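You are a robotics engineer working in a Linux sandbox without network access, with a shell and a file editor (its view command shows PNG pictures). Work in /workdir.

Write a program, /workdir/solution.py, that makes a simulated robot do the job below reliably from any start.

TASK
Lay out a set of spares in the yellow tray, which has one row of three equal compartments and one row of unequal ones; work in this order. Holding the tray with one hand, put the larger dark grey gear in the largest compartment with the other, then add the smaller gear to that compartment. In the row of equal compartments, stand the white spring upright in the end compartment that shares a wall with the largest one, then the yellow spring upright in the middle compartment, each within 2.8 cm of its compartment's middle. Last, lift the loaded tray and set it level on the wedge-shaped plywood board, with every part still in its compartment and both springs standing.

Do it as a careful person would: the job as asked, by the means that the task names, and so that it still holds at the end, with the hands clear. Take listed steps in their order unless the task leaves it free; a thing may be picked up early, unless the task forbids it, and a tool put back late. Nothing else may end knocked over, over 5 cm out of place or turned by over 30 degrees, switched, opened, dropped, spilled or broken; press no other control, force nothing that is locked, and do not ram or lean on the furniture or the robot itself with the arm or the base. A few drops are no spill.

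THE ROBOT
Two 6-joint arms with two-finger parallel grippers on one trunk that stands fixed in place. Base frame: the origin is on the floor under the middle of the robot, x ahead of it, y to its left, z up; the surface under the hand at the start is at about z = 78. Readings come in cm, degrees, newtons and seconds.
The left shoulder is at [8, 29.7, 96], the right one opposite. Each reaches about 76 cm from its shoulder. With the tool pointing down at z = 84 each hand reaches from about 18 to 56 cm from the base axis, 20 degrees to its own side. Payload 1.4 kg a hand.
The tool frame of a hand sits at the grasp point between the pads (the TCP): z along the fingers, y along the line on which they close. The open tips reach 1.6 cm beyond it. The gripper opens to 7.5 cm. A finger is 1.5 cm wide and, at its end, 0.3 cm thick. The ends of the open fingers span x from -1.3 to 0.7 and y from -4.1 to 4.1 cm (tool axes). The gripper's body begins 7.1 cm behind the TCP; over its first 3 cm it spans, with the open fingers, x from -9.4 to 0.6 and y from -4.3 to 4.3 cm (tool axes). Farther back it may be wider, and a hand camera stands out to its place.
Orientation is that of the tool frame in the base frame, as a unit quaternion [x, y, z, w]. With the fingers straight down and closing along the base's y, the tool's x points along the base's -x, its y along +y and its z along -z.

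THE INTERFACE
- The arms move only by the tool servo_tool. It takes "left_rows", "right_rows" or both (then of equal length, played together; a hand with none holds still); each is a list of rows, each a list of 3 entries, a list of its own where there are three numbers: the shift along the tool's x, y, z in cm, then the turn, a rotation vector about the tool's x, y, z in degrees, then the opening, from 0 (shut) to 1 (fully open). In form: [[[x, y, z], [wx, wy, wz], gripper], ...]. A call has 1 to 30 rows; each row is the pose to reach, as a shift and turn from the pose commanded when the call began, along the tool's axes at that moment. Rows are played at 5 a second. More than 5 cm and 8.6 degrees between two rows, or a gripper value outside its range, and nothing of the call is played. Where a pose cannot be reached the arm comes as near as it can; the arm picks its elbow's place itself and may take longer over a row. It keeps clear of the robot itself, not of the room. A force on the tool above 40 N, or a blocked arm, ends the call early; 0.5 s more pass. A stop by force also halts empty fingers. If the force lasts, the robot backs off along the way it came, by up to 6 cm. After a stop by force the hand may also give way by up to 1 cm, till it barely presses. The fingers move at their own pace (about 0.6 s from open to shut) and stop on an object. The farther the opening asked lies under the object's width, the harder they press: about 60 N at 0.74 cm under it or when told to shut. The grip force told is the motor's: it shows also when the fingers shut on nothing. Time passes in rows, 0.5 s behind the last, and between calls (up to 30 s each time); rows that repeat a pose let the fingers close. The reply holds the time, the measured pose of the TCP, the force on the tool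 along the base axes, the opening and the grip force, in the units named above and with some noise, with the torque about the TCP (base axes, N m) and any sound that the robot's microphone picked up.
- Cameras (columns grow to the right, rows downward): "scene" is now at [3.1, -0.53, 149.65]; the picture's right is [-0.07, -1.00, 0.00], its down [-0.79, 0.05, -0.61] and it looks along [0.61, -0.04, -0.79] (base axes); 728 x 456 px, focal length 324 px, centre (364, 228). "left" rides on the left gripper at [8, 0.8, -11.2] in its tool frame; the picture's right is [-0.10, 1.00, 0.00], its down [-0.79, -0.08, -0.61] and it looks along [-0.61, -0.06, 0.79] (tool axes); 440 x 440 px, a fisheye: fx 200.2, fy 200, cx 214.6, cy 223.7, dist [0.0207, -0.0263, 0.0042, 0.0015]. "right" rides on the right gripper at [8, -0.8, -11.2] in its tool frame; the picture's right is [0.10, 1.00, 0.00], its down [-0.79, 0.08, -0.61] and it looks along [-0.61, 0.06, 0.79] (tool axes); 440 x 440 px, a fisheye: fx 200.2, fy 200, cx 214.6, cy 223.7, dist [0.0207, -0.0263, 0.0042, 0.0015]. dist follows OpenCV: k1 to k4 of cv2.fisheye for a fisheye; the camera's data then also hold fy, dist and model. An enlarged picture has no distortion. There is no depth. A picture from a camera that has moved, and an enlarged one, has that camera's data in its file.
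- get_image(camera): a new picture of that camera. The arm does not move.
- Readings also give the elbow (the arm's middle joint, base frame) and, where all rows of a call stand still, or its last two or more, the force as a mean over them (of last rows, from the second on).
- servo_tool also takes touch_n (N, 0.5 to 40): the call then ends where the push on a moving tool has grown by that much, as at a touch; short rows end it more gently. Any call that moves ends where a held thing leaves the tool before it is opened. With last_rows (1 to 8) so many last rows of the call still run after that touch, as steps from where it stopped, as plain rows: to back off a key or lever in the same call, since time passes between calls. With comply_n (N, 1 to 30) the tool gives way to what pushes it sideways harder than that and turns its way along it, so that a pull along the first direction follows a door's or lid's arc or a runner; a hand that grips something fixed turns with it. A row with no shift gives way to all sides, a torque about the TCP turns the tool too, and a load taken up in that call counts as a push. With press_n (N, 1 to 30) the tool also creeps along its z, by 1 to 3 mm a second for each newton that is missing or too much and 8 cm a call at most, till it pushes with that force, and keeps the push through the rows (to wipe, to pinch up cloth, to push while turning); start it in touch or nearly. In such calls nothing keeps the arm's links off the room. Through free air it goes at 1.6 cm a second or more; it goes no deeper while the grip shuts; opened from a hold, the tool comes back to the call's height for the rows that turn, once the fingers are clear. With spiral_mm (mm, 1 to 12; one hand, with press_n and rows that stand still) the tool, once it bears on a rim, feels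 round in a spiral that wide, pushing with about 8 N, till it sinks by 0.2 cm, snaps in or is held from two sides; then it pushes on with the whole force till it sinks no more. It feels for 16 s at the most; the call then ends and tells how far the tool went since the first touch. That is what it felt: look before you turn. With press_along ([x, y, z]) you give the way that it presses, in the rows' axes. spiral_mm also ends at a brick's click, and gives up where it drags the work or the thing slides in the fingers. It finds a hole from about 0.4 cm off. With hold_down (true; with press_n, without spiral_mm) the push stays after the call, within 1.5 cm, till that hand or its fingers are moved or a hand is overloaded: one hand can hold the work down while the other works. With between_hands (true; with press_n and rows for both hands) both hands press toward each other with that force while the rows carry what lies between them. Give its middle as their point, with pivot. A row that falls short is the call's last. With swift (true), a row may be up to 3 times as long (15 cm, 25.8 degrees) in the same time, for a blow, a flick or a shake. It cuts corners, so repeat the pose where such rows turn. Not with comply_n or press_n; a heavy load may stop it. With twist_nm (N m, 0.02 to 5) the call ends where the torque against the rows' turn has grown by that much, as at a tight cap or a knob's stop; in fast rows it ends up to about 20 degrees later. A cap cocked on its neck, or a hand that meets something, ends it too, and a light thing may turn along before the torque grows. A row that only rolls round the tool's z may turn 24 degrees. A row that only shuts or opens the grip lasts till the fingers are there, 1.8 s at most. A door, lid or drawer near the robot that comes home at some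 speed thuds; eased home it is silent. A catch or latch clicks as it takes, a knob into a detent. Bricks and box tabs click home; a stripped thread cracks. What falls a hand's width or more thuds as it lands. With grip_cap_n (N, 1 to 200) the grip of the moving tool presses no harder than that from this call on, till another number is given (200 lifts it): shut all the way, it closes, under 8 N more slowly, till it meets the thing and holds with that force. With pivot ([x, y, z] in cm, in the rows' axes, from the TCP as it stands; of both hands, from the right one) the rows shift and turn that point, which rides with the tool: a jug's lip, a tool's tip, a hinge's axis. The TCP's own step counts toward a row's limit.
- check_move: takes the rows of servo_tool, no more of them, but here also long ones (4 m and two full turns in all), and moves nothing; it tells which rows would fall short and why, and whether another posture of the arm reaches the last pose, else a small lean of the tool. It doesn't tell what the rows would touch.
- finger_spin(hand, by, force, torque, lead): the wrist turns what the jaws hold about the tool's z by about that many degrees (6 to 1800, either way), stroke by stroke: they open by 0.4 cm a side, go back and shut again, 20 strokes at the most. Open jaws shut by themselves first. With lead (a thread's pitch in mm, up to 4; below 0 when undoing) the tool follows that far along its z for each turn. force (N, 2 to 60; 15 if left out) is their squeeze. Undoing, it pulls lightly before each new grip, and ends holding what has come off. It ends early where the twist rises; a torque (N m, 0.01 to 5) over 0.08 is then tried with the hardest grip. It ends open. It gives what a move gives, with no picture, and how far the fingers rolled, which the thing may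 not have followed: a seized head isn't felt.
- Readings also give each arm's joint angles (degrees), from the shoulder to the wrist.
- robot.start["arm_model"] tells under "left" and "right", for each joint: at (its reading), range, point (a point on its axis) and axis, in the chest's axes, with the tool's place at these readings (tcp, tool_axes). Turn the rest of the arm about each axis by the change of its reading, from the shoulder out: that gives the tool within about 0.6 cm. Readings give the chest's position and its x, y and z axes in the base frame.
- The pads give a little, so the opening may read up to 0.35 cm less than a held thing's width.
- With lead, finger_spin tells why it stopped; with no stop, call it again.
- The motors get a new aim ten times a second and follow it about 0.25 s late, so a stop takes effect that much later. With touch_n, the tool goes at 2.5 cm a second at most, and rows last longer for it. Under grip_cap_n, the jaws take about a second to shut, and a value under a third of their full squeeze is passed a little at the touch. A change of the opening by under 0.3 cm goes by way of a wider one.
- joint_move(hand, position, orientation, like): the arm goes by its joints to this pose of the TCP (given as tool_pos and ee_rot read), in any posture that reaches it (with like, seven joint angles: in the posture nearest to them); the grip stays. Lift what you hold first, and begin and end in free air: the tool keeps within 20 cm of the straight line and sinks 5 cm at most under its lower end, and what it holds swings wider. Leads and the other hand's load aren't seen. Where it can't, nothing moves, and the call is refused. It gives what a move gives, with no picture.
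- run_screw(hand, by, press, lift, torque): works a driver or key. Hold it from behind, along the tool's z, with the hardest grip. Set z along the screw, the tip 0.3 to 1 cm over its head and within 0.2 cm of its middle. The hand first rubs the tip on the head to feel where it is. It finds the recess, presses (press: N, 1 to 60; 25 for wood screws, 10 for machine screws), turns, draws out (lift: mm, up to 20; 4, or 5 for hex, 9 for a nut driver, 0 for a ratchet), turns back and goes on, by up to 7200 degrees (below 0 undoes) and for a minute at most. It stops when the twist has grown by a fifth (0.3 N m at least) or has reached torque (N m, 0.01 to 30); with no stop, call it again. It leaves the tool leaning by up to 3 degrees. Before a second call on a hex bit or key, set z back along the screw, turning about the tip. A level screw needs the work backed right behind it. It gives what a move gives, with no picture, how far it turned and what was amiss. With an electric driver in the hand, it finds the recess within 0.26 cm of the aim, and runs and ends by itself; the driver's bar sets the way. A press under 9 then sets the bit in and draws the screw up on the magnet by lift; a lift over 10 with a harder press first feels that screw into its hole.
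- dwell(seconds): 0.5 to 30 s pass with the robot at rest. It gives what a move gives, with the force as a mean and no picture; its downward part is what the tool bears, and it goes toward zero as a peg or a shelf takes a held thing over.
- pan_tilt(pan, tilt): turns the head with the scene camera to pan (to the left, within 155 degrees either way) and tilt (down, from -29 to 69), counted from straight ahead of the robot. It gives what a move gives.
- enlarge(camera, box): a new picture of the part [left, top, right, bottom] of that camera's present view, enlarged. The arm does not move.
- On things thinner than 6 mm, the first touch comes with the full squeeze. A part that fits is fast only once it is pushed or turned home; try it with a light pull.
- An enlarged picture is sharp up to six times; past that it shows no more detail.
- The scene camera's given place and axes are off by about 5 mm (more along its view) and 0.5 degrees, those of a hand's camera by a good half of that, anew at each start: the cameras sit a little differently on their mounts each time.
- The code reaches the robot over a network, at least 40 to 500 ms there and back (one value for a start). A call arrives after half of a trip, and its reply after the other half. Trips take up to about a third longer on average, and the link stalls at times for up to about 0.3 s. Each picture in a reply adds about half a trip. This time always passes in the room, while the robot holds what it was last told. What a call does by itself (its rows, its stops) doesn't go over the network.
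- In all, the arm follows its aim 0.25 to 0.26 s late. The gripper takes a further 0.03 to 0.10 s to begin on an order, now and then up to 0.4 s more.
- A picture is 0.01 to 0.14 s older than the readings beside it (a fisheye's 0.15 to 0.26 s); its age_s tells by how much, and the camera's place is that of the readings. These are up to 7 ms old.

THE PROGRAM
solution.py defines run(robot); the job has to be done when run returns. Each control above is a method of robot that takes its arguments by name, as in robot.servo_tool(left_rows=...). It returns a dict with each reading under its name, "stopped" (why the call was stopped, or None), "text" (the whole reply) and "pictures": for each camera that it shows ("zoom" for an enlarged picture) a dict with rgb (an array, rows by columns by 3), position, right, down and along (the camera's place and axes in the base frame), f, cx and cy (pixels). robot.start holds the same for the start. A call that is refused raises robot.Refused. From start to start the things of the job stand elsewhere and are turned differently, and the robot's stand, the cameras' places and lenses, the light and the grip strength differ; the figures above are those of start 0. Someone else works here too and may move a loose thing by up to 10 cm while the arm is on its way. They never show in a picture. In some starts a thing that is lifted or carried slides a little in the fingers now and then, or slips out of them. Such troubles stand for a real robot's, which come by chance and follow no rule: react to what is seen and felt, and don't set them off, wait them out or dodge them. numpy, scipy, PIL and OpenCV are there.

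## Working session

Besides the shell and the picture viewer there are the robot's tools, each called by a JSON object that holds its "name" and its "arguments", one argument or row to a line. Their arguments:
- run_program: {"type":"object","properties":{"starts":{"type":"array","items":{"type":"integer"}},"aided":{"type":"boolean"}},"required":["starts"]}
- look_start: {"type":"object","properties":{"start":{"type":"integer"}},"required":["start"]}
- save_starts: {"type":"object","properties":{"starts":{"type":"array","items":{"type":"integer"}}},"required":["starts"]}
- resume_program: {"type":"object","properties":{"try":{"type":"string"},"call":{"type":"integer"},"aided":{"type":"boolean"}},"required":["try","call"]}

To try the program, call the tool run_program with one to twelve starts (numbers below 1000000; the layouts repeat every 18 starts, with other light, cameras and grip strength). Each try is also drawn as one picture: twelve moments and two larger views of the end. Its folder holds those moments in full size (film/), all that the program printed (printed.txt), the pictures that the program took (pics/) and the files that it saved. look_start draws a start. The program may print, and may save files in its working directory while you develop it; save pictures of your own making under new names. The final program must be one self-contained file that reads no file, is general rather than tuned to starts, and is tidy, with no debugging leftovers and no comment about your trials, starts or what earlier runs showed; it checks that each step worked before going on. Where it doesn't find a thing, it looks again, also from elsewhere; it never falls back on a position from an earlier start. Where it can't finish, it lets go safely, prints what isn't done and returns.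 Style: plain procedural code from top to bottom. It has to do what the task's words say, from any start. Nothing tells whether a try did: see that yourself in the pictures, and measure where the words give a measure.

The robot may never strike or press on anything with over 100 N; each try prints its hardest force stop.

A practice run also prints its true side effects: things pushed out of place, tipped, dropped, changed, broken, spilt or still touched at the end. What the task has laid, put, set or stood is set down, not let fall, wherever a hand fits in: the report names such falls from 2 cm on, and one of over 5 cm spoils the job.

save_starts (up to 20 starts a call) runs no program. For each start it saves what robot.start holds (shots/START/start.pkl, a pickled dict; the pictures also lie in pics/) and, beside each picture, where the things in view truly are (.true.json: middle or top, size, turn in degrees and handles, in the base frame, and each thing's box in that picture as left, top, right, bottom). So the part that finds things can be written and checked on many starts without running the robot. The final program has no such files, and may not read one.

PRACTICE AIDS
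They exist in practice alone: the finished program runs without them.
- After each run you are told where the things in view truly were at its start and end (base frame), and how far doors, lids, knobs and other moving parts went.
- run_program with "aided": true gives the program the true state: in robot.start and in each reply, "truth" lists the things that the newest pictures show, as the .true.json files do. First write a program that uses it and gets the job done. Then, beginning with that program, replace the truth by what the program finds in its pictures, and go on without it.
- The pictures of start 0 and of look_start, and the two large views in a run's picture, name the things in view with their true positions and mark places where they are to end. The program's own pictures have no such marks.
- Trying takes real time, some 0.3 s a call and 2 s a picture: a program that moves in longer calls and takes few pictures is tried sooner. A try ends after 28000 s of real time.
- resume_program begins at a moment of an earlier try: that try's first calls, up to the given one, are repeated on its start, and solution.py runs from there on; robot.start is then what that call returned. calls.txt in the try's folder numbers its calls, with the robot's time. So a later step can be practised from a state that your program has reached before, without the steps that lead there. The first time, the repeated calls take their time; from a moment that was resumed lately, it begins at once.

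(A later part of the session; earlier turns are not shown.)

```bash
cd /workdir && cat src/a_base.py src/c_motion.py
```

```text
"""Lay out two gears and two springs in the yellow tray and set the tray on the plywood board.

The head camera maps the bench from above. Each hand camera is matched to the mottled pattern of that map,
which tells where the fingers truly are. Lengths are in cm, angles in degrees, poses are 4 x 4 matrices.
"""
from contextlib import suppress

import cv2
import numpy as np
from scipy import ndimage
from scipy.optimize import least_squares
from scipy.spatial.distance import cdist
from scipy.spatial.transform import Rotation

BENCH = 78.0
SIDE = {"left": 1, "right": -1}
FULL_OPEN = 7.5
JOINT_LAG = np.array([0.22, 0.55, 0.6, 0.5, 0.25, 0.33])
LEAST_ELBOW_BEND, EASY_ELBOW_BEND = 27.0, 36.0
ROW_LIMITS = np.array([4.8, 8.3])
HOVER, TRAY_LIFT, TRAVEL_HEIGHT, PARK_HEIGHT = 3.7, 3.3, 9.0, 20.0
PART_GRIP, PINCH_OPENING, LEAST_WALL, LEAST_PART = 20, 2.0, 0.05, 0.5

# The tray's frame: x along its length toward the largest compartment, y toward the equal row, z up from its foot.
TRAY_HALF = np.array([8.0, 6.4])
TRAY_HEIGHT, TRAY_FLOOR, TRAY_CORNER, TRAY_TAPER = 3.1, 0.35, 0.8, 0.25
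CROSS_WALLS = [((2.6, 0), (2.6, 6.3)), ((-2.6, 0), (-2.6, 6.3)), ((0.1, -6.3), (0.1, 0)), ((-4.6, -6.3), (-4.6, 0))]
LONG_WALLS = [((-7.9, y), (7.9, y)) for y in (-6.3, 0, 6.3)]
END_WALLS = [((x, -6.3), (x, 6.3)) for x in (-7.9, 7.9)]
WALLS = np.array(CROSS_WALLS + LONG_WALLS + END_WALLS, float)
CELLS = np.array([((x0, -6.2), (x1, -0.1)) for x0, x1 in ((0.2, 7.8), (-4.5, 0.0), (-7.8, -4.7))]
                 + [((x0, 0.1), (x1, 6.2)) for x0, x1 in ((2.7, 7.8), (-2.5, 2.5), (-7.8, -2.7))])
# Where a wall can be pinched: x, y, the way it runs and how far it leans to the right of that way.
DRAFT = 4.5
PINCH_PLACES = ([(x, 6.15, 180, DRAFT) for x in (-5.1, 0, 5.1)] + [(x, -6.15, 0, DRAFT) for x in (-2.25, 2.6, 5.2)]
                + [(side * 7.75, y, side * 90, DRAFT) for side in (-1, 1) for y in (-3.1, 3.1)]
                + [(x, (y0 + y1) / 2, 90, 0) for (x, y0), (_, y1) in CROSS_WALLS] + [(5.1, 0, 0, 0)])
PINCH_HEIGHT = 1.3
LOADED_MIDDLE = np.array([1.8, -1.0, 0.0])
BOARD_THICKNESS = 0.8
CLUTTER_HEIGHT, SEARCH_DEPTH, FREE_DEPTH = 3.0, 34.0, 41.0
HEAD_TILT, AHEAD, ASIDE = 56, 10, 75
TIP_BOX = [140, 160, 290, 310]
ARM_GAP, TRAY_MOVE_COST, ROUNDS = 1.2, 0.4, 10

# rings: (radius, height over the middle) of the circles that bound a part; cell: its compartment.
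SPRING = dict(radius=1.05, height=4.5, rings=((1.05, -2.25), (1.05, 2.25)))
PARTS = {
    "larger gear": dict(radius=1.33, height=1.5, rings=((1.33, -0.75), (1.33, -0.1), (0.65, 0.75)), cell=CELLS[0]),
    "smaller gear": dict(radius=0.94, height=1.5, rings=((0.94, -0.75), (0.94, -0.1), (0.65, 0.75)), cell=CELLS[0]),
    "white spring": dict(SPRING, cell=CELLS[3]),
    "yellow spring": dict(SPRING, cell=CELLS[4]),
}
GEARS = ("larger gear", "smaller gear")
SPRINGS = ("white spring", "yellow spring")

# A finger in the tool's axes: z, x of its slanted edge, x of its straight edge, thickness.
FINGER = np.array([(1.6, -0.6, 0.6, 0.3), (0.0, -1.6, 0.6, 0.6), (-2.0, -3.4, 0.6, 1.3),
                   (-4.2, -5.4, 0.6, 1.9), (-5.8, -9.4, 0.6, 2.3)])
# Balls (x, y, z, radius) round a hand, in the tool's axes, and round the wrist, in those of the arm's last link.
HAND_BALLS = np.array([(-0.5, 0, -0.5, 2.2), (-2, 0, -4, 3), (-7, 3, -8, 2.7), (-7, -3, -8, 2.7), (-2.3, 2.3, -8, 2.7),
                       (-2.3, -2.3, -8, 2.7), (-4.4, 0, -12.5, 3.6), (8.6, 0, -12, 2), (3.5, 0, -12, 1.5)])
HAND_CAMERA, HAND_VIEW = np.array([8.0, 0.0, -11.2]), np.array([-0.61, 0.0, 0.79])
WRIST_BALLS = np.array([(0, 0, 0, 4.2), (-5.3, 0, 0, 4.2), (0, 0, -7.4, 5.8), (3.5, 0, -10, 4.6), (9, 0, -14, 4.2)])
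FOREARM_BALLS = np.array([(0.25, 4.0), (0.5, 4.0), (0.75, 4.0), (1.0, 4.5)])  # share of the way to the elbow, radius


class Mishap(Exception):
    """A step went wrong; it may work after another look."""


class Unseen(Mishap):
    """Something was not found."""


# ---------------------------------------------------------------- geometry

def turn(vectors):
    shape = np.shape(vectors)
    return Rotation.from_rotvec(np.reshape(vectors, (-1, 3)), degrees=True).as_matrix().reshape(*shape, 3)


def turn_vector(matrix):
    return Rotation.from_matrix(matrix).as_rotvec(degrees=True)


def wrap(angle):
    return (angle + 180) % 360 - 180


def norm(vectors):
    return np.linalg.norm(vectors, axis=-1)


def frame(position, rotation=np.eye(3)):
    pose = np.eye(4)
    pose[:3, :3], pose[:3, 3] = rotation, position
    return pose


def level_frame(x, y, yaw, z=BENCH):
    c, s = np.cos(np.radians(yaw)), np.sin(np.radians(yaw))
    return np.array([[c, -s, 0, x], [s, c, 0, y], [0, 0, 1, z], [0, 0, 0, 1]])


def yaw_of(pose):
    return np.degrees(np.arctan2(-pose[0, 1], pose[1, 1]))


def apply(pose, points):
    return np.asarray(points) @ pose[:3, :3].T + pose[:3, 3]


def apply_each(poses, points):
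    return points @ np.swapaxes(poses[..., :3, :3], -1, -2) + poses[..., None, :3, 3]


def shifted(pose, by):
    return frame(by) @ pose


def raised(pose, by):
    return shifted(pose, [0, 0, by])


def nudge(change, pivot):
    """The rigid motion that turns by change[3:] about the pivot and then shifts by change[:3]."""
    rotation = turn(change[3:])
    return frame(pivot + change[:3] - rotation @ pivot, rotation)


def between(start, end, shares):
    poses = np.tile(np.eye(4), (len(shares), 1, 1))
    poses[:, :3, :3] = start[:3, :3] @ turn(np.outer(shares, turn_vector(start[:3, :3].T @ end[:3, :3])))
    poses[:, :3, 3] = start[:3, 3] + np.outer(shares, end[:3, 3] - start[:3, 3])
    return poses


def apart(first, second):
    """The distance and the angle between two poses."""
    return norm(first[:3, 3] - second[:3, 3]), norm(turn_vector(first[:3, :3].T @ second[:3, :3]))


def close_to(first, second, distance, angle):
    return all(np.array(apart(first, second)) < (distance, angle))


def lattice(*axes):
    return np.stack(np.meshgrid(*axes, indexing="ij"), -1).reshape(-1, len(axes))


def span(reach, step):
    count = int(round(reach / step))
    return np.arange(-count, count + 1) * step


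def part_points(name, count=24):
    a = np.linspace(0, 2 * np.pi, count, endpoint=False)
    return np.vstack([np.stack([r * np.cos(a), r * np.sin(a), np.full(count, z)], 1) for r, z in PARTS[name]["rings"]])


def finger_corners(width, side, sections=FINGER):
    return np.array([(x, side * (width / 2 + t), z) for z, x0, x1, thick in sections
                     for x in (x0, x1) for t in (0, thick)])


def tray_rim(step):
    """Points round the tray's foot, counterclockwise, with their outward normals."""
    corners = (TRAY_HALF - TRAY_CORNER) * [(1, -1), (1, 1), (-1, 1), (-1, -1), (1, -1)]
    rim = []
    for i, (first, last) in enumerate(zip(corners, corners[1:])):
        rim += [(*point, i) for point in np.linspace(first, last, int(norm(last - first) / step) + 1)]
        rim += [(*last, i + bend) for bend in np.linspace(0, 1, int(1 / step) + 3)[1:-1]]
    x, y, angles = np.transpose(rim) * [[1], [1], [np.pi / 2]]
    normals = np.stack([np.cos(angles), np.sin(angles), 0 * x], 1)
    return np.stack([x, y, 0 * x], 1) + TRAY_CORNER * normals, normals


def tray_points():
    return np.vstack([tray_rim(1.5)[0], lattice(span(6, 2), span(4, 2), [0])])


def outside_tray(tray, points):
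    """How far points lie outside the tray's footprint; below zero inside."""
    over = abs(apply(np.linalg.inv(tray), points)[..., :2]) - (TRAY_HALF - TRAY_CORNER)
    return norm(np.maximum(over, 0)) + np.minimum(over.max(-1), 0) - TRAY_CORNER


def wall_room(points):
    """How far points in the tray's frame are from its walls."""
    x, y, z = np.moveaxis(points, -1, 0)
    beside = np.full(x.shape, np.inf)
    for (x0, y0), (x1, y1) in WALLS:
        beside = np.minimum(beside, np.maximum(np.maximum(x0 - x, x - x1), np.maximum(y0 - y, y - y1)))
    return np.maximum(beside - 0.1, z - TRAY_HEIGHT)


def outside_board(corners, points):
    """How far points lie outside the board's outline; below zero inside."""
    sides = np.roll(corners, -1, 0) - corners
    normals = sides[:, ::-1] * [1, -1] / norm(sides)[:, None]
    normals *= np.sign(((corners - corners.mean(0)) * normals).sum(1, keepdims=True))
    return (points[..., :2] @ normals.T - (corners * normals).sum(1)).max(-1)


def board_middle(corners):
    """The middle of the board where it is widest."""
    first, last = corners[list(np.unravel_index(cdist(corners, corners).argmax(), (len(corners),) * 2))]
    across = corners @ ((last - first)[::-1] * [1, -1])
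    return (corners[across.argmin()] + corners[across.argmax()]) / 2


# ---------------------------------------------------------------- the arms

def new_arm(start, hand):
    """An arm's geometry and all that is kept track of for it."""
    model, chest = start["arm_model"][hand], np.array(start["chest position"])
    points, axes = model["point"] + chest, np.array(model["axis"])
    wrist = points[6] + axes[6] * ((points[5] - points[6]) @ axes[6])
    outward = np.cross(axes[1], [0, 0, 1])
    links = np.array([points[3] - points[1], points[4] - points[3], wrist - points[4]])
    leans = np.degrees(np.arctan2(links @ outward, links[:, 2]))
    limits = np.delete(np.array(model["range"], float), 2, 0)
    limits[2, 0] = LEAST_ELBOW_BEND
    return dict(hand=hand, base=np.r_[points[0, :2], points[1, 2]], step=(points[1] - points[0]) @ outward,
                lengths=norm(links), zero=wrap(np.diff(np.r_[0, leans]) - np.array(model["at"])[[1, 3, 4]]),
                wrist=np.array(model["tool_axes"]) @ (wrist - model["tcp"] - chest), sense=axes[0, 2], limits=limits,
                lead=np.zeros(6), shift=np.zeros(3), twist=np.zeros(3), tip_offset=None,
                opening=FULL_OPEN, holds=None, in_hand=None, claim=None, parked=False)


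def joints_for(arm, poses):
    rotation = poses[..., :3, :3]
    wrist = poses[..., :3, 3] + rotation @ arm["wrist"] - arm["base"]
    azimuth = np.arctan2(wrist[..., 1], wrist[..., 0])
    outward = np.stack([np.cos(azimuth), np.sin(azimuth), 0 * azimuth], -1)
    sideways = np.einsum("...i,...ij->j...", np.cross([0, 0, 1], outward), rotation)
    pitch = np.arctan2((rotation[..., 2] * outward).sum(-1), rotation[..., 2, 2]) % (2 * np.pi)
    upper, fore, last = arm["lengths"]
    out = norm(wrist[..., :2]) - arm["step"] - last * np.sin(pitch)
    up = wrist[..., 2] - last * np.cos(pitch)
    bend = np.arccos(np.clip((out ** 2 + up ** 2 - upper ** 2 - fore ** 2) / (2 * upper * fore), -1, 1))
    lift = np.arctan2(out, up) - np.arctan2(fore * np.sin(bend), upper + fore * np.cos(bend))
    swing, roll = np.arcsin(np.clip(sideways[2], -1, 1)), np.arctan2(-sideways[0], sideways[1])
    sense = arm["sense"]
    angles = np.stack([sense * azimuth, lift, bend, pitch - lift - bend, np.pi / 2 - sense * swing, -sense * roll], -1)
    return np.degrees(angles) - np.r_[0, arm["zero"], 0, 0]


def pose_for(arm, joints):
    sense, leans = arm["sense"], np.cumsum(joints[1:4] + arm["zero"])
    spin = turn([0, 0, sense * joints[0]])
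    rotation = spin @ turn([0, leans[2], 0]) @ turn([sense * (joints[4] - 90), 0, 0]) @ turn([0, 0, sense * joints[5]])
    out, up = arm["lengths"] @ np.sin(np.radians(leans)), arm["lengths"] @ np.cos(np.radians(leans))
    return frame(arm["base"] + spin @ [arm["step"] + out, 0, up] - rotation @ arm["wrist"], rotation)


def azimuth_of(arm, points):
    return np.degrees(np.arctan2(points[..., 1] - arm["base"][1], points[..., 0] - arm["base"][0]))


def tool_pose(position, heading, tilt):
    """The tool with its fingers closing level, pointing down and by tilt toward the heading."""
    return frame(position, turn([0, 0, heading]) @ turn([0, 180 - tilt, 0]))


def corrected(arm, poses, sense=1):
    """From poses as the motors read them to poses on the map, or back with sense -1."""
    spins = turn(azimuth_of(arm, poses[..., :3, 3])[..., None] * [0, 0, 1])
    poses = poses.copy()
    poses[..., :3, :3] = turn(sense * spins @ arm["twist"]) @ poses[..., :3, :3]
    poses[..., :3, 3] += sense * arm["shift"]
    return poses


def joints_at(arm, poses):
    return joints_for(arm, corrected(arm, np.asarray(poses), -1))


def joint_room(arm, joints):
    """How many degrees are left to the nearest joint limit."""
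    return np.minimum(joints - arm["limits"][:, 0], arm["limits"][:, 1] - joints).min(-1)


def hand_pose(arm):
    return corrected(arm, arm["read"])


def take_readings(world, reply):
    for hand in SIDE:
        world[hand]["read"] = frame(reply[f"{hand}_tool_pos"], Rotation.from_quat(reply[f"{hand}_ee_rot"]).as_matrix())
        world[hand]["width"] = reply[f"{hand}_gripper_width"]
    return reply


def play(world, arm, steps, **options):
    """Play rows, given as poses relative to the one now commanded."""
    arm["parked"], origin = False, np.eye(4)
    for first in range(0, len(steps), 30):
        rows = [[step[:3, 3].tolist(), turn_vector(step[:3, :3]).tolist(), float(arm["opening"] / FULL_OPEN)]
                for step in np.linalg.inv(origin) @ steps[first:first + 30]]
        origin = steps[first:first + 30][-1]
        reply = take_readings(world, world["robot"].servo_tool(**{f"{arm['hand']}_rows": rows}, **options))
        if reply["stopped"]:
            arm["lead"] = np.zeros(6)
            if "left the tool" in reply["stopped"]:
                lost, arm["holds"] = arm["holds"], None
                raise Mishap(f"the {lost or 'load'} has slipped out")
            raise Mishap(f"the {arm['hand']} hand was stopped: {reply['stopped']}")


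def paced(arm, poses, speed):
    """A path taken at about this speed in cm/s, starting and ending softly, as one pose a row."""
    lengths = [max(distance, angle / 1.7, 1e-6) for distance, angle in map(apart, poses[:-1], poses[1:])]
    lengths = np.maximum(lengths, abs(np.diff(joints_at(arm, poses), axis=0)).max(1) / 2)
    ends = np.r_[0, np.cumsum(lengths)]
    count = int(ends[-1] / (speed / 5)) + 2
    strides = np.minimum(np.minimum(np.arange(count), np.arange(count)[::-1]) + 1, 3)
    reached = np.cumsum(strides) / strides.sum() * ends[-1]
    pieces = np.minimum(np.searchsorted(ends, reached), len(lengths)) - 1
    return [between(poses[i], poses[i + 1], [(at - ends[i]) / lengths[i]])[0] for i, at in zip(pieces, reached)]


def follow(world, arm, path, speed):
    """Follow a path on the map. Each joint is led by as much as friction holds it back."""
    before = joints_for(arm, arm["read"])
    wanted = joints_at(arm, paced(arm, path, speed))
    lead, aims = arm["lead"], [pose_for(arm, before + arm["lead"])]
    for joints, step in zip(wanted, np.diff(np.vstack([before, wanted]), axis=0)):
        lead = np.clip(lead + 8 * step, -JOINT_LAG, JOINT_LAG)
        aim = pose_for(arm, joints + lead)
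        count = int(max(np.array(apart(aims[-1], aim)) / ROW_LIMITS)) + 1
        aims.extend(between(aims[-1], aim, np.arange(1, count + 1) / count))
    play(world, arm, np.linalg.inv(aims[0]) @ np.array(aims[1:] + 2 * aims[-1:]))
    behind = wanted[-1] + lead - joints_for(arm, arm["read"])
    arm["lead"] = np.where(abs(lead) == JOINT_LAG, lead, np.clip(behind, -JOINT_LAG, JOINT_LAG))


def move(world, arm, target, speed=6.0, trims=0):
    """Go straight to a pose on the map, then make up for what is missing, at most trims times."""
    for _ in range(trims + 1):
        if not close_to(hand_pose(arm), target, 0.14, 1.0):
            follow(world, arm, [hand_pose(arm), target], speed)


def set_fingers(world, arm, opening, force=200):
    arm["opening"] = min(opening, FULL_OPEN)
    play(world, arm, np.tile(np.eye(4), (3, 1, 1)), grip_cap_n=force)


def swing(world, arm, outward):
    """Swing the drawn-in arm round its base, high over the bench."""
    pose = drawn_in(arm, outward)
    joints = joints_for(arm, pose)
    reply = take_readings(world, world["robot"].joint_move(
        hand=arm["hand"], position=pose[:3, 3].tolist(), like=np.insert(joints, 2, 0).tolist(),
        orientation=Rotation.from_matrix(pose[:3, :3]).as_quat().tolist()))
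    arm["lead"], arm["parked"] = np.clip(joints - joints_for(arm, arm["read"]), -JOINT_LAG, JOINT_LAG), False
    if reply["stopped"]:
        raise Mishap(f"the {arm['hand']} arm was stopped: {reply['stopped']}")


def drawn_in(arm, outward):
    azimuth = outward * SIDE[arm["hand"]]
    return tool_pose([*(arm["base"][:2] + turn([0, 0, azimuth])[:2, 0] * 33), BENCH + PARK_HEIGHT], azimuth, 20)


def route(arm, start, end, height, bulge=0.0):
    """Poses that lead up to a height, across in a bow and down, drawn in where the arm would be stretched."""
    shares = np.linspace(0, 1, 17)
    azimuths = azimuth_of(arm, np.array([start, end])[:, :3, 3])
    spin = np.diff(azimuths + wrap([yaw_of(start), yaw_of(end)] - azimuths))[0]
    across = between(start, frame(end[:3, 3], turn([0, 0, -spin]) @ end[:3, :3]), shares)
    across[:, :3, :3] = turn(np.outer(shares, [0, 0, spin])) @ across[:, :3, :3]
    way = end[:3, 3] - start[:3, 3]
    across[:, :3, 3] += np.outer(np.sin(np.pi * shares), np.cross([0, 0, bulge], way) / max(norm(way), 1))
    across[:, 2, 3] = max(BENCH + height, min(start[2, 3], end[2, 3]))
    for _ in range(30):
        stretched = joints_at(arm, across)[:, 2] < EASY_ELBOW_BEND
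        inward = arm["base"][:2] - across[:, :2, 3]
        across[:, :2, 3] += 0.4 * stretched[:, None] * inward / norm(inward)[:, None]
        if not stretched.any():
            break
    return np.concatenate([between(start, across[0], [0, 0.33, 0.66]), across, between(across[-1], end, [0.33, 0.66, 1])])
```

```bash
cd /workdir && cat src/e_plan.py
```

```text
# ---------------------------------------------------------------- planning

def strain(margin, ample):
    """A cost that is nil with an ample margin, 1 with none, and endless below that."""
    return np.where(margin < 0, np.inf, (1 - np.clip(margin / ample, 0, 1)) ** 2)


def squeeze(margins, ample):
    """The cost of the margins along a way. It may be as tight as its ends are, but otherwise must not touch."""
    if margins.min() < min(0, margins[0] - 0.2, margins[-1] - 0.2):
        return np.inf
    return max(0, 1 - margins[2:-2].min() / ample) ** 2 + (np.maximum(0, 1 - margins / ample / 2.5) ** 2).mean() / 3


def cheapest(poses, costs, count):
    order = np.argsort(costs)[:min(count, np.isfinite(costs).sum())]
    return np.array(poses)[order], costs[order]


def hand_points(width):
    """Points on the fingers, and round the gripper's body and camera."""
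    points = [lattice(np.linspace(-10, 1, 6), span(4.8, 2.4), (-5.6, -9)), lattice((7, 10.2), (-1.6, 1.6), (-10.4, -13.6))]
    for z in (1.6, 1.1, 0.6, 0.1, -0.4, -0.9, -1.5, -2.1, -2.8, -3.5, -4.4):
        back, front, thick = (np.interp(-z, -FINGER[:, 0], FINGER[:, k]) for k in (1, 2, 3))
        faces = np.outer((-1, 1), (width / 2, width / 2 + thick)).ravel()
        points.append(lattice(np.linspace(back, front, int(front - back) // 2 + 2), faces, [z]))
    return np.vstack(points)


def held_points(arm):
    """Points on what a hand holds, in the tool's axes."""
    return apply(arm["in_hand"], tray_points() if arm["holds"] == "tray" else part_points(arm["holds"], 8))


def arm_balls(arm, poses):
    """The middles of the balls that enclose a hand, its wrist and the forearm."""
    joints = joints_for(arm, poses)
    leans = np.cumsum(joints[:, 1:4] + arm["zero"], 1)
    upper, last = (Rotation.from_euler("ZY", np.c_[arm["sense"] * joints[:, 0], leans[:, k]], True) for k in (0, 2))
    wrists = poses @ frame(arm["wrist"])
    wrists[:, :3, :3] = last.as_matrix()
    wrists, elbows = apply_each(wrists, WRIST_BALLS[:, :3]), arm["base"] + upper.apply([0, 0, arm["lengths"][0]])
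    forearms = wrists[:, -1:] + FOREARM_BALLS[:, :1] * (elbows[:, None] - wrists[:, -1:])
    return np.concatenate([apply_each(poses, HAND_BALLS[:, :3]), wrists, forearms], 1)


def arm_gaps(arm, poses, other, other_poses):
    """The spare room between the arms, for each pose of the one and each pose of the other."""
    first, second = arm_balls(arm, poses), arm_balls(other, other_poses)
    radii = np.r_[HAND_BALLS[:, 3], WRIST_BALLS[:, 3], FOREARM_BALLS[:, 1]]
    distances = cdist(first.reshape(-1, 3), second.reshape(-1, 3)).reshape(*first.shape[:2], *second.shape[:2])
    return (distances - radii - radii[:, None, None]).min((1, 3)) - ARM_GAP


def other_arm(world, arm):
    return world["left" if arm["hand"] == "right" else "right"]


def room(world, points, ignore=()):
    """How far each point is from the nearest thing on the bench."""
    gap = world["edge"] + FREE_DEPTH - points[..., 0]
    if "clutter" not in ignore:
        gap = np.minimum(gap, np.maximum(on_map(world["clutter"], points), points[..., 2] - BENCH - CLUTTER_HEIGHT))
    if "tray" not in ignore:
        gap = np.minimum(gap, wall_room(apply(np.linalg.inv(world["tray"]), points)))
    for name, pose in world["parts"].items():
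        if name not in ignore:
            x, y, z = np.moveaxis(apply(np.linalg.inv(pose), points), -1, 0)
            gap = np.minimum(gap, np.maximum(np.hypot(x, y) - PARTS[name]["radius"], abs(z) - PARTS[name]["height"] / 2))
    return gap


def bare_bench(world, points, ignore=()):
    """How far points on the bench are from anything but its bare top."""
    return np.min([room(world, points + [0, 0, 0.5], ignore), outside_tray(world["tray"], points) - 0.5,
                   outside_board(world["board"], points) + 0.5, points[..., 0] - world["edge"] + 0.5], 0)


def bench_in_sight(world, poses):
    """The area of bare bench by which a hand's camera can find its place at each pose."""
    cameras = apply_each(poses, HAND_CAMERA[None])
    rays = lattice(span(21, 3.5), span(21, 3.5), [BENCH]) - cameras * [0, 0, 1]
    seen = (rays * (poses[:, :3, :3] @ HAND_VIEW)[:, None]).sum(-1) > 0.47 * norm(rays)
    seen &= (norm(rays[..., :2]) < 6 - 2.4 * rays[..., 2]) & (bare_bench(world, cameras + rays, ["tray", *PARTS]) > 1.8)
    return 3.5 ** 2 * seen.sum(1)


def reach_costs(arm, poses):
    """How awkward it is for an arm to come down to each of these poses."""
    joints = joints_at(arm, [poses, raised(poses, HOVER)])
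    askew = ((joints[0, ..., 4] - 90) / 70) ** 2 + (joints[0, ..., 5] / 200) ** 2
    return 1.5 * strain(joint_room(arm, joints).min(0), 19) + askew


def pose_costs(world, arm, poses, width, ignore, least, ample):
    """The same, with the view, earlier mishaps and the nearness of the other hand and of things (least to ample)."""
    costs, other = reach_costs(arm, poses), other_arm(world, arm)
    good = np.isfinite(costs)
    if not good.any():
        return costs
    poses = poses[good]
    points = apply_each(poses, hand_points(width))
    costs[good] += 2 * strain(room(world, points, ignore).min(1) - least, ample - least)
    costs[good] += strain((points[..., 2] - floor_under(world, points)).min(1) + 0.3, 0.3)
    costs[good] += 2 * strain(bench_in_sight(world, poses), 260)
    for failed in world["failed"]:
        costs[good] += 0.6 * (abs(poses - failed) < [0.25, 0.25, 0.25, 1.5]).all((1, 2))
    if other["claim"] is not None:
        gaps = np.min([arm_gaps(arm, raised(poses, by), other, other["claim"][None])[:, 0] for by in (0, HOVER)], 0)
        costs[good] += 2 * strain(gaps - np.clip(outside_tray(world["tray"], poses[:, :3, 3]), 0, 2.5), 2.2)
    return costs


def plan_route(world, arm, start, end):
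    """The cost of the best way for a hand and its load from start to end, and that way."""
    points, other, held = hand_points(arm["opening"] or arm["width"]), other_arm(world, arm), arm["holds"]
    lowest, ignore = TRAVEL_HEIGHT, [held] + (load_of(world) if held == "tray" else [])
    if held:
        lowest, points = max(start[2, 3], end[2, 3]) - BENCH, np.vstack([points, held_points(arm)])
    best = np.inf, None
    for lift, bulge in lattice((0, 1.2, 2.4, 4), (0, -3, 3, -6, 6, -10, 10, -15, 15)):
        cost = lift / 2 + abs(bulge) / 30
        if cost < best[0]:
            path = route(arm, start, end, lowest + lift, bulge)
            cost += 3 * squeeze(room(world, apply_each(path, points), ignore).min(1), 0.9)
            cost += squeeze(joint_room(arm, joints_at(arm, path)) + 3, 3)
            if held:
                cost += 2 * squeeze((path @ arm["in_hand"])[:, 0, 3] - world["edge"] - 2, 4)
            if other["claim"] is not None:
                cost += 2 * squeeze(arm_gaps(arm, path, other, other["claim"][None])[:, 0], 2.2)
            best = min(best, (cost, path), key=lambda option: option[0])
    return best


def ways_to_hold(name, fallen):
    """Poses of a part in the tool's axes, each with a cost, for the tilts of the tool when the part stands."""
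    for tilt in range(-90, 91, 5) if fallen else range(0, 46, 5):
        if name in GEARS:
            tips = 0.1 + 0.6 * np.sin(np.radians(tilt)) - PARTS[name]["height"] / 2
            grips = [tool_pose([0.1, 0, tips], 0, tilt) @ frame([0, 0, -1.6])]
        else:
            grips = [tool_pose([0, 0, up], 0, tilt) @ frame([0, 0, -0.8]) for up in (0.7, -0.3)[:1 + fallen]]
        for rank, grip in enumerate(grips):
            yield np.linalg.inv(grip), min(((tilt - 15) / 50) ** 2, 0.5) + 0.2 * rank


def same_poses(name, poses, step):
    """All the poses, in steps round its axis, in which a part lies just as in these."""
    flips = (0, 180) if name in SPRINGS and not upright(poses[0]) else (0,)
    turns = [frame([0, 0, 0], turn([0, 0, by]) @ turn([0, flip, 0])) for by, flip in lattice(range(0, 360, step), flips)]
    return np.asarray(poses)[:, None] @ np.array(turns)


def jaw_width(world, name, point):
    """How wide the fingers open round a part: less where the tray's walls are near."""
    slack = 0.9 if outside_tray(world["tray"], point) > 2.5 else 0.35 if name in GEARS else 0.55
    return 2 * (PARTS[name]["radius"] + slack)


def plan_drop(world, arm, name, in_hand, goals, goal_costs):
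    """The cost and the pose of the hand for the best way to set a held part down in one of these poses."""
    if not len(goals):
        return np.inf, None
    poses = (same_poses(name, goals, 15) @ np.linalg.inv(in_hand)).reshape(-1, 4, 4)
    least = -0.25 if name in GEARS else 0.0
    costs = pose_costs(world, arm, poses, jaw_width(world, name, goals[0][:3, 3]), [name], least, 0.6)
    costs += np.repeat(goal_costs, len(poses) // len(goals))
    return costs.min(), poses[costs.argmin()]


def plan_transfer(world, arm, name, goals, goal_costs):
    """The cost of taking a part to one of these poses, the hand's pose to grip it and its pose in the hand.

    Beside a wall the open fingers may come down off its middle; shutting, they draw it to theirs.
    """
    part = world["parts"][name]
    width, alike = jaw_width(world, name, part[:3, 3]), same_poses(name, [part], 10)[0]
    asides = np.array([frame([0, side * (width / 2 - PARTS[name]["radius"]), 0]) for side in (0, -1, 1)])
    best = np.inf, None, None
    for in_hand, cost in sorted(ways_to_hold(name, not upright(part)), key=lambda way: way[1]):
        grips = (alike @ np.linalg.inv(in_hand) @ asides[:, None]).reshape(-1, 4, 4)
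        costs = cost + pose_costs(world, arm, grips, width, [name], -0.3, 1.2) + np.repeat([0, 0.7, 0.7], len(alike))
        if costs.min() < best[0]:
            grip = grips[costs.argmin()]
            total, drop = plan_drop(world, arm, name, in_hand, goals, goal_costs + costs.min())
            if total < best[0]:
                empty, laden = dict(arm, opening=width), dict(arm, opening=width, holds=name, in_hand=in_hand)
                total += plan_route(world, empty, drawn_in(arm, AHEAD), raised(grip, HOVER))[0] / 4
                total += plan_route(world, laden, raised(grip, HOVER + 0.4), raised(drop, HOVER))[0] / 2
            best = min(best, (total, grip, in_hand), key=lambda option: option[0])
    return best


def cell_goals(world, name):
    """How a part may stand in its compartment, with costs. The larger gear leaves room for the smaller."""
    low, high = PARTS[name]["cell"]
    if name in GEARS:
        offsets = lattice(span(1, 0.5), span(1, 0.5)) * ((high - low) / 2 - PARTS[name]["radius"] - 0.55)
    else:
        offsets = lattice(span(0.4, 0.4), span(0.8, 0.8))
    spots = apply(world["tray"], np.c_[(low + high) / 2 + offsets, np.full(len(offsets), TRAY_FLOOR)])
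    costs = strain(room(world, spots + [0, 0, 0.5], [name, "tray"]) - PARTS[name]["radius"], 0.7)
    if name in SPRINGS:
        costs += 0.3 * norm(offsets)
    elif name == GEARS[0]:
        costs += 2 * strain(norm(offsets), 2.0)
    return cheapest([resting(name, spot) for spot in spots], costs, 25)


def handy_goals(world, name, lean):
    """Poses on the bench from which the left hand can take a part well, or stand it up if it lies, with costs."""
    left = world["left"]
    spots, costs = bench_spots(world, [name])
    azimuths = azimuth_of(left, spots)
    alone = dict(world, right=dict(world["right"], claim=None))
    for tilt in (45, -45) if lean else (15,):
        grips = np.array([tool_pose(spot + [0, 0, 3.5 if lean else 2], azimuth + by, tilt)
                          for spot, azimuth in zip(spots, azimuths) for by in (-30, 0, 30)])
        taking = np.minimum(pose_costs(world, left, grips, 4.5, [name], 0.5, 1.5),
                            pose_costs(alone, left, grips, 4.5, [name], 0.5, 1.5) + 1.5)
        costs += 2 * taking.reshape(len(spots), -1).min(1)
    costs += norm(spots - world["parts"][name][:3, 3]) / 40
    return cheapest([resting(name, spot, azimuth, lean) for spot, azimuth in zip(spots, azimuths)], costs, 60)


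def bench_spots(world, ignore=()):
    """Free spots on the bare bench, with costs."""
    spots = lattice(world["edge"] + np.arange(3.5, 24, 2.5), span(45, 3), [BENCH])
    gaps = bare_bench(world, spots, ignore)
    return spots[gaps > 3], strain(gaps[gaps > 3] - 3, 3)


def pinches():
    """Poses of a hand that pinches one of the walls, in the tray's frame."""
    poses = []
    for x, y, along, draft in PINCH_PLACES:
        wall = frame([x, y, PINCH_HEIGHT], turn([0, 0, along]) @ turn([draft, 0, 0]))
        poses += [wall @ tool_pose([0, 0, 0], way, tilt) @ frame([0, 0, -1.6]) for way in (0, 180) for tilt in (8, 20, 31, 41)]
    return np.array(poses)


def work_costs(world, trays):
    """For each pose of the tray, how awkward it is for the left hand to fill it while the right one holds it.

    Also gives the right hand's pose for each.
    """
    left, right = world["left"], world["right"]

    def over_cell(name, height, tilts):
        middle = np.r_[PARTS[name]["cell"].mean(0), height]
        return np.array([tool_pose(middle, *angles) for angles in lattice(range(0, 360, 30), tilts)])

    drops = over_cell(GEARS[0], 0.7, (10, 20, 30)) @ frame([0, 0, -1.6])
    drop_costs = 1.5 * strain(wall_room(apply_each(drops, hand_points(3.0))).min(1) + 0.2, 1.2)
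    drop_costs += 2 * norm(drops[:, :2, 2]) ** 2
    hold_costs = strain(norm(pinches()[:, :2, 3] - drops[0, :2, 3]) - 8, 1)
    drops, holds = trays[:, None] @ drops, trays[:, None] @ pinches()
    rest = sum(reach_costs(left, trays[:, None] @ over_cell(name, 4, (20, 30))).min(1) / 2 for name in SPRINGS)
    rest += (trays[:, 1, 3] / 20) ** 2
    bounds = rest + (drop_costs + reach_costs(left, drops)).min(1) + (hold_costs + reach_costs(right, holds)).min(1)
    costs, chosen, ignore = np.full(len(trays), np.inf), holds[:, 0].copy(), ["tray", *GEARS] + load_of(world)
    for i in cheapest(range(len(trays)), bounds, 120)[0]:
        there = dict(world, tray=trays[i])
        drop, a = cheapest(drops[i], drop_costs + pose_costs(there, left, drops[i], 3.0, ignore, 0.3, 1.2), 12)
        hold, b = cheapest(holds[i], hold_costs + pose_costs(there, right, holds[i], PINCH_OPENING, ignore, 0.3, 1.2), 30)
        if len(drop) and len(hold):
            gaps = np.min([arm_gaps(left, raised(drop, by), right, hold) for by in (0, HOVER)], 0)
            pairs = a[:, None] + b + 2 * strain(gaps - 0.3, 3.3)
            costs[i], chosen[i] = pairs.min() + rest[i], hold[pairs.min(0).argmin()]
    return costs, chosen


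def stations(world):
    """Poses in which the tray can stand free on the bench between the arms, with costs."""
    grid = lattice(world["edge"] + np.arange(8, 24, 3), span(20, 4), range(0, 360, 20))
    trays = np.array([level_frame(*entry) for entry in grid])
    points = apply_each(trays, tray_points())
    costs = strain(room(world, points + [0, 0, 0.5], ["tray"] + load_of(world)).min(1) - 1.2, 2.5)
    costs += strain(outside_board(world["board"], points).min(1) - 0.8, 1) / 2
    costs += strain(points[..., 0].min(1) - world["edge"] + 1, 2) / 2
    return trays[np.isfinite(costs)], costs[np.isfinite(costs)]


def board_stations(world):
    """Poses of the tray over the widest part of the board, costing more the more of it overhangs."""
    corners = world["board"]
    trays = np.array([level_frame(*board_middle(corners), yaw, BENCH + BOARD_THICKNESS) for yaw in range(0, 360, 10)])
    points = apply_each(trays, tray_points())
    costs = strain(room(world, points, ["tray"] + load_of(world)).min(1) - 0.3, 1.5)
    costs += 2 * strain(-outside_board(corners, apply_each(trays, LOADED_MIDDLE[None]))[:, 0] - 1.5, 2.5)
    overhang = np.maximum(outside_board(corners, points), 0).mean(1)
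    return trays, costs + overhang - overhang.min()


def plan_tray_move(world, trays, stop_costs, goal_costs, worth):
    """The next move of the tray toward the best of these poses, if all told it costs less than worth.

    The way may lead over other poses, where the tray is set down and gripped anew. Gives the arm, its pinch in the
    tray's frame and the pose to go to, or None.
    """
    arms, grips, now = [world[hand] for hand in SIDE], pinches(), world["tray"]
    ignore = ["tray"] + load_of(world)
    levers = TRAY_MOVE_COST + (norm(grips[:, :2, 3]) / 12) ** 2 + norm(grips[:, :2, 2]) ** 4
    ends = np.array([reach_costs(arm, trays[:, None] @ grips) for arm in arms]) + stop_costs[:, None] / 2
    remaining = goal_costs
    for _ in range(2):
        onward = (ends + remaining[:, None]).min(1, keepdims=True) + levers
        remaining = np.minimum(goal_costs, (ends + onward).min((0, 2)) + 0.5)
    starts = np.array([pose_costs(world, arm, now @ grips, PINCH_OPENING, ["tray"], 0.25, 1.2) for arm in arms]) + levers
    effort = np.array([apart(now, tray) for tray in trays]) @ [0.01, 0.001]
    costs = starts[:, None] + ends + (remaining + effort + stop_costs / 2)[:, None]
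    best = worth, None
    for a, t, g in zip(*np.unravel_index(np.argsort(costs, None)[:150], costs.shape)):
        if costs[a, t, g] + 0.3 >= best[0]:
            break
        end = trays[t] @ grips[g]
        cost = costs[a, t, g] + strain(room(world, apply(end, hand_points(PINCH_OPENING)), ignore).min() - 0.5, 1)
        if cost < best[0]:
            lifted = [raised(tray, BENCH + TRAY_LIFT - tray[2, 3]) @ grips[g] for tray in (now, trays[t])]
            laden = dict(arms[a], opening=PINCH_OPENING, holds="tray", in_hand=np.linalg.inv(grips[g]))
            cost += plan_route(world, laden, *lifted)[0]
        best = min(best, (cost, (arms[a], grips[g], trays[t])), key=lambda option: option[0])
    return best[1]
```

```bash
cd /workdir && cat src/f_steps.py src/z_debug.py
```

```text
# ---------------------------------------------------------------- steps

def way_to(world, arm, end):
    path = plan_route(world, arm, hand_pose(arm), end)[1]
    if path is None:
        raise Mishap(f"the {arm['hand']} hand has no free way")
    return path


def travel(world, arm, end, speed=14.0):
    """Take a hand to a pose. An idle other hand makes way first."""
    if not other_arm(world, arm)["holds"]:
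        park(world, other_arm(world, arm))
    if arm["parked"]:
        swing(world, arm, AHEAD)
    follow(world, arm, way_to(world, arm, end), speed)


def hover(world, arm, pose, speed=14.0):
    """Bring a hand over a pose. Should the step fail, other poses will be preferred."""
    world["aim"] = pose
    travel(world, arm, raised(pose, HOVER), speed)


def park(world, arm):
    """Take an empty hand out to its own side, clear of the bench and of the head camera's view."""
    if not arm["parked"]:
        start, end = hand_pose(arm), drawn_in(arm, AHEAD)
        if start[2, 3] < BENCH + PARK_HEIGHT - 3:
            path = plan_route(world, arm, start, end)[1] if "clutter" in world else None
            follow(world, arm, route(arm, start, end, PARK_HEIGHT - 5) if path is None else path, 16)
        swing(world, arm, ASIDE)
        arm["parked"] = True


def sight_in(world, arm):
    """Over bare bench, measure where a hand's fingertips lie before its camera and where the hand is on the map."""
    spots, _ = bench_spots(world)
    poses = np.array([tool_pose(spot, azimuth_of(arm, spot), 10) for spot in spots])
    behind_tips = bare_bench(world, apply_each(poses, lattice([-0.8], (-6.6, 6.6), [0]))).min(1)
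    poses = poses @ frame([5.5, 0, -10.5])
    costs = 2 * strain(behind_tips, 4) + reach_costs(arm, poses) + abs(azimuth_of(arm, spots)) / 200
    for least in (0.72, 0.66, 0.6, 0.5):
        arm["opening"] = FULL_OPEN
        travel(world, arm, poses[costs.argmin()])
        zoom = picture_from(world["robot"].enlarge(camera=arm["hand"], box=TIP_BOX), "zoom")
        offset, score = fingertip_offset(zoom, arm["read"], arm["width"])
        if score > least:
            arm["tip_offset"] = offset + [0, 0, 0.11]
            hand_look(world, arm)
            return
        costs += norm(spots - spots[costs.argmin()]) < 8
    raise Mishap(f"the {arm['hand']} fingertips do not show")


def search_by_hand(world):
    """Look for missing parts with the hands' cameras: over the tray, behind it and along the bench."""
    points = [world["tray"][:3, 3] + [beyond, 0, 0] for beyond in (0, 9)]
    points += list(lattice([world["edge"] + 16], (0, 22, -22, 44, -44), [BENCH]))
    for point in points:
        arm = world["left" if point[1] > 0 else "right"]
        poses = np.array([tool_pose(point + [-back, 0, 14], azimuth_of(arm, point) + by, tilt)
                          for back, by, tilt in lattice(range(-6, 19, 3), (-70, 0, 70), (-15, 0))])
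        cameras = apply_each(poses, HAND_CAMERA[None])[:, 0]
        costs = reach_costs(arm, poses) + norm(cameras[:, :2] - point[:2]) / 4
        if missing_parts(world) and np.isfinite(costs.min()):
            arm["opening"] = FULL_OPEN
            travel(world, arm, poses[costs.argmin()])
            picture = hand_close_up(world, arm, hand_look(world, arm), point, 14)
            find_parts(world, [picture], picture, {})
    if missing_parts(world):
        raise Unseen(f"the {missing_parts(world)[0]} is not in sight")


def pick_up(world, arm, name, grip, in_hand):
    part = world["parts"][name]
    arm["opening"] = jaw_width(world, name, part[:3, 3])
    hover(world, arm, grip)
    for reach in (1.0, 0.6):
        look_at_part(world, arm, name, reach)
        if upright(world["parts"][name]) != upright(part):
            raise Mishap(f"the {name} does not lie as it seemed to")
        grip, part = shifted(grip, world["parts"][name][:3, 3] - part[:3, 3]), world["parts"][name]
        move(world, arm, raised(grip, 0.6), 4, trims=1)
    move(world, arm, grip, 2)
    set_fingers(world, arm, 0, PART_GRIP)
    if arm["width"] < LEAST_PART:
        raise Mishap(f"the fingers missed the {name}")
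    short = np.minimum(grip[:3, 3] - hand_pose(arm)[:3, 3], [np.inf, np.inf, 0.1]) @ grip[:3, :3]
    arm["holds"], arm["in_hand"] = name, shifted(in_hand, short * [1, 0, 1])
    del world["parts"][name]
    move(world, arm, raised(grip, HOVER + 0.4))


def let_go(world, arm, opening):
    """Open the fingers and take them straight up and away."""
    set_fingers(world, arm, opening)
    arm["holds"] = arm["claim"] = None
    move(world, arm, raised(hand_pose(arm), HOVER + 0.3), 4)


def set_down(world, arm, goals, goal_costs):
    """Set the held part down in the best of these poses, and see that it is there."""
    name = arm["holds"]
    cost, drop = plan_drop(world, arm, name, arm["in_hand"], goals, goal_costs)
    if not np.isfinite(cost):
        raise Mishap(f"there is no room to set the {name} down")
    hover(world, arm, drop, 10)
    picture = hand_look(world, arm)
    if outside_tray(world["tray"], goals[0][:3, 3]) < 0:
        drop = see_tray(world, picture) @ drop
    move(world, arm, raised(drop, HOVER - 0.4))
    move(world, arm, raised(drop, 0.7), 4)
    hand_look(world, arm)
    move(world, arm, raised(drop, -0.1), 2)
    if arm["width"] < LEAST_PART:
        raise Mishap(f"the {name} has slipped out")
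    part = world["parts"][name] = drop @ arm["in_hand"]
    let_go(world, arm, jaw_width(world, name, part[:3, 3]))
    look_at_part(world, arm, name, 0.8)


def transfer(world, arms, name, goals, goal_costs, worth=np.inf):
    """Take a part to one of these poses with the better of the arms, if that costs less than worth."""
    plans = [plan_transfer(world, arm, name, goals, goal_costs) for arm in arms]
    (cost, grip, in_hand), arm = min(zip(plans, arms), key=lambda option: option[0][0])
    if cost < worth:
        pick_up(world, arm, name, grip, in_hand)
        set_down(world, arm, goals, goal_costs)
    return cost < worth


def make_handy(world, name):
    """Stand a part where the left hand can take it well. Failing that, lay it there, or take the tray away from it."""
    left, right = world["left"], world["right"]
    standing, lying = handy_goals(world, name, 0), handy_goals(world, name, 90)
    options = [(*standing, np.inf)] if upright(world["parts"][name]) else [(*standing, 7), (*lying, np.inf)]
    claim, right["claim"] = right["claim"], None
    if not any(transfer(world, [left, right], name, *option) for option in options):
        if 0 < outside_tray(world["tray"], world["parts"][name][:3, 3]) < 5:
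            bring_tray(world, anyway=True)
        raise Mishap(f"neither hand could take the {name}")
    right["claim"] = claim


def grip_tray(world, arm, pinch):
    arm["opening"] = PINCH_OPENING
    hover(world, arm, world["tray"] @ pinch)
    for _ in range(2):
        see_tray(world, hand_look(world, arm))
        move(world, arm, world["tray"] @ pinch, 4, trims=1)
    set_fingers(world, arm, 0)
    if arm["width"] < LEAST_WALL:
        raise Mishap("the fingers missed the tray's wall")
    see_tray(world, hand_look(world, arm), 0.3)
    arm.update(holds="tray", claim=hand_pose(arm), in_hand=np.linalg.inv(hand_pose(arm)) @ world["tray"])


def carrying(arm, tray, height):
    """The pose of the hand that holds the tray level, at a height over the bench."""
    return level_frame(*tray[:2, 3], yaw_of(tray), BENCH + height) @ np.linalg.inv(arm["in_hand"])


def move_tray(world, arm, pinch, goal):
    """Carry the tray to a pose in short legs, levelling it anew after each, as it may slide in the fingers."""
    grip_tray(world, arm, pinch)
    for height in (1.5, TRAY_LIFT, TRAY_LIFT):
        move(world, arm, carrying(arm, world["tray"], height), 3)
        see_held_tray(world, arm)
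    trays = way_to(world, arm, carrying(arm, goal, TRAY_LIFT)) @ arm["in_hand"]
    for leg in np.array_split(trays[1:], 1 + int(np.dot(apart(world["tray"], goal), (1 / 12, 1 / 120)))):
        path = [carrying(arm, tray, max(tray[2, 3] - BENCH, TRAY_LIFT)) for tray in leg]
        follow(world, arm, [hand_pose(arm)] + path, 7)
        see_held_tray(world, arm)
    floor, board = goal[2, 3] - BENCH, world["board"]
    world["board"] = refit_board([head_look(world, np.r_[board.mean(0), BENCH], 800)], board)
    if floor > 0 and world["board"] is not board:
        raise Mishap("the board has been moved")
    move(world, arm, carrying(arm, goal, floor + 0.8), 3)
    see_held_tray(world, arm)
    move(world, arm, carrying(arm, goal, floor - 0.15), 1.5)
    put_tray(world, goal)
    let_go(world, arm, PINCH_OPENING)
    see_tray(world, hand_look(world, arm))


def bring_tray(world, anyway=False):
    """Stand the tray where both hands can work on it, unless it is well enough placed."""
    trays, stop_costs = stations(world)
    goal_costs = work_costs(world, trays)[0]
    for forced in (anyway, False, False, False):
        worth = np.inf if forced else work_costs(world, world["tray"][None])[0][0]
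        plan = plan_tray_move(world, trays, stop_costs, goal_costs, worth)
        if plan is None:
            break
        move_tray(world, *plan)


def put_in_gears(world):
    """The right hand holds the tray while the left one puts the gears in."""
    left, right = world["left"], world["right"]
    names = [name for name in GEARS if not in_place(world, name)]
    if not names:
        return
    bring_tray(world)
    costs, holds = work_costs(world, world["tray"][None])
    if not np.isfinite(costs[0]):
        raise Mishap("the hands cannot both get at the tray")
    right["claim"] = holds[0]
    for name in names:
        for worth in (4.5, np.inf, np.inf):
            if plan_transfer(world, left, name, *cell_goals(world, name))[0] < worth:
                break
            make_handy(world, name)
    grip_tray(world, right, np.linalg.inv(world["tray"]) @ holds[0])
    for name in names:
        if not transfer(world, [left], name, *cell_goals(world, name)) or not in_place(world, name):
            raise Mishap(f"the {name} did not get into its compartment")
    park(world, left)
    let_go(world, right, PINCH_OPENING)


def stand_spring(world, name):
    arms = [world["left"], world["right"]]
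    for worth in (5, 6, 8, np.inf):
        if in_place(world, name) or transfer(world, arms, name, *cell_goals(world, name), worth):
            break
        if worth > 5 and upright(world["parts"][name]):
            bring_tray(world)
        else:
            make_handy(world, name)
    if not in_place(world, name):
        raise Mishap(f"the {name} did not get into its compartment")


def deliver_tray(world):
    """Lift the tray onto the board, turning it on the bench first if no one grip can do that."""
    for stops_left in (2, 1, 0):
        (trays, stop_costs), (goals, goal_costs) = stations(world), board_stations(world)
        stop_costs = stop_costs + (2 - stops_left) * TRAY_MOVE_COST
        plan = plan_tray_move(world, np.concatenate([trays, goals]), np.r_[stop_costs, np.zeros(len(goals))],
                              np.r_[np.full(len(trays), np.inf), goal_costs], np.inf)
        if plan is None:
            raise Mishap("no hand can take the tray to the board")
        move_tray(world, *plan)
        if on_board(world):
            return


def put_down_here(world, arm):
    """Lower what the hand holds till it touches, and let go."""
    points = tray_points() if arm["holds"] == "tray" else part_points(arm["holds"])
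    points = apply(hand_pose(arm) @ arm["in_hand"], points)
    floor = BENCH + BOARD_THICKNESS * (outside_board(world["board"], points) < 0)
    move(world, arm, raised(hand_pose(arm), (floor - points[:, 2]).max()), 2)
    let_go(world, arm, arm["width"] + 1.2)


def clear_hands(world):
    """Set down what the hands hold, let go and take both arms out of the way."""
    for arm in sorted((world[hand] for hand in SIDE), key=lambda arm: arm["holds"] == "tray"):
        if arm["holds"] in PARTS and arm["width"] > LEAST_PART:
            spots, costs = bench_spots(world)
            goals = [resting(arm["holds"], spot) for spot in spots]
            with suppress(Mishap):
                set_down(world, arm, *cheapest(goals, costs + norm(spots - hand_pose(arm)[:3, 3]) / 20, 80))
        if arm["holds"] and arm["width"] > LEAST_WALL:
            with suppress(Mishap):
                put_down_here(world, arm)
        if hand_pose(arm)[2, 3] < BENCH + TRAVEL_HEIGHT - 1:
            let_go(world, arm, arm["opening"] or arm["width"] + 1.0)
        arm["holds"] = arm["claim"] = None
        park(world, arm)


def undone(world):
    missing = [f"the {name} is not in its place" for name in PARTS if not in_place(world, name)]
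    return missing + ([] if on_board(world) else ["the tray is not on the board"])


def run(robot):
    world = dict(robot=robot, head_fix=np.eye(4), parts={}, aim=np.eye(4), failed=[])
    world.update({hand: new_arm(robot.start, hand) for hand in SIDE})
    turn_head(world, 0)
    for rounds_left in range(ROUNDS, -1, -1):
        try:
            clear_hands(world)
            survey(world)
            if not undone(world) or not rounds_left:
                break
            for hand in SIDE:
                if world[hand]["tip_offset"] is None:
                    sight_in(world, world[hand])
            search_by_hand(world)
            if not undone(world):
                break
            put_in_gears(world)
            for name in SPRINGS:
                stand_spring(world, name)
            deliver_tray(world)
        except (Mishap, robot.Refused) as mishap:
            print(f"Looking again, as {mishap}.")
            world["failed"].append(world["aim"])
            if isinstance(mishap, Unseen):
                turn_head(world, (0, 12, -12)[rounds_left % 3])
    with suppress(Mishap, robot.Refused):
        clear_hands(world)
    print("Not done: " + "; ".join(undone(world)) if undone(world) else "Done: the loaded tray stands on the board.")


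# ---- debug shim (practice only)
import pickle as _pickle, traceback as _tb, time as _time, copy as _copy
_LOG = []
_NOW = dict(t=0, n=0, truth={})
def _slim(x, depth=0):
    if isinstance(x, dict):
        if 'robot' in x: return 'W'
        if 'lengths' in x: return x['hand']
        if 'rgb' in x: return ('pic', x.get('n'))
        return {k: _slim(v) for k, v in x.items()}
    if isinstance(x, (list, tuple)): return [_slim(v) for v in x] if len(x) < 40 else 'long'
    if isinstance(x, np.ndarray): return x.copy() if x.size < 200 else 'big'
    if callable(x): return 'fn'
    return x
class _Spy:
    def __init__(self, robot):
        self._r = robot; self.start = robot.start; self.Refused = robot.Refused
        _LOG.append(dict(k='start', r={k: v for k, v in robot.start.items() if k != 'pictures'}))
    def __getattr__(self, name):
        def call(**kw):
            r = getattr(self._r, name)(**kw)
            _NOW['n'] += 1; _NOW['t'] = r.get('time_s', _NOW['t'])
            for p in (r.get('pictures') or {}).values(): p['n'] = _NOW['n']
            _LOG.append(dict(k='call', name=name, kw=kw, r=_copy.deepcopy(r), n=_NOW['n'], t=_NOW['t']))
            r.pop('truth', None)
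            return r
        return call
def _state(w):
    s = {k: _copy.deepcopy(w.get(k)) for k in ('tray', 'parts', 'board', 'edge', 'head_fix')}
    for h in SIDE:
        if h in w and 'read' in w[h]: s[h] = _copy.deepcopy(w[h])
    return s
def _spy_on(name):
    f = globals()[name]
    def g(*a, **kw):
        w = a[0] if a and isinstance(a[0], dict) and 'robot' in a[0] else None
        if w is not None: _NOW['world'] = w
        _LOG.append(dict(k='in', name=name, a=_slim(a), kw=_slim(kw), n=_NOW['n'], t=_NOW['t'], state=_state(w) if w else None))
        t0 = _time.process_time()
        try:
            r = f(*a, **kw)
        except Exception as e:
            _LOG.append(dict(k='err', name=name, e=repr(e), n=_NOW['n'], t=_NOW['t'])); raise
        _LOG.append(dict(k='out', name=name, a=_slim(a), r=_slim(r), n=_NOW['n'], t=_NOW['t'], cpu=_time.process_time() - t0, state=_state(w) if w else None,
                         pose=r['pose'].copy() if isinstance(r, dict) and 'rgb' in r else None))
        return r
    globals()[name] = g
for _n, _f in list(globals().items()):
    if callable(_f) and getattr(_f, '__code__', None) and not _n.startswith('_') and _n not in ('take_readings', 'play', 'follow', 'room', 'other_arm', 'floor_under', 'load_of', 'pose_costs', 'plan_route', 'jaw_width', 'put_tray', 'on_board', 'in_place', 'cell_spots', 'missing_parts', 'clear_view', 'hand_picture') and (
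            _f.__code__.co_varnames[:1] == ('world',) or _n in ('register', 'fit_part', 'fit_tray', 'fingertip_offset', 'find_tray', 'find_board')):
        _spy_on(_n)
_run = run
def run(robot):
    try:
        _run(_Spy(robot))
    except Exception:
        print(_tb.format_exc()[-900:])
    finally:
        w = _NOW.get('world', {})
        _LOG.append(dict(k='end', world={k: v for k, v in w.items() if k != 'robot'}))
        _pickle.dump(_LOG, open('log.pkl', 'wb'))
```

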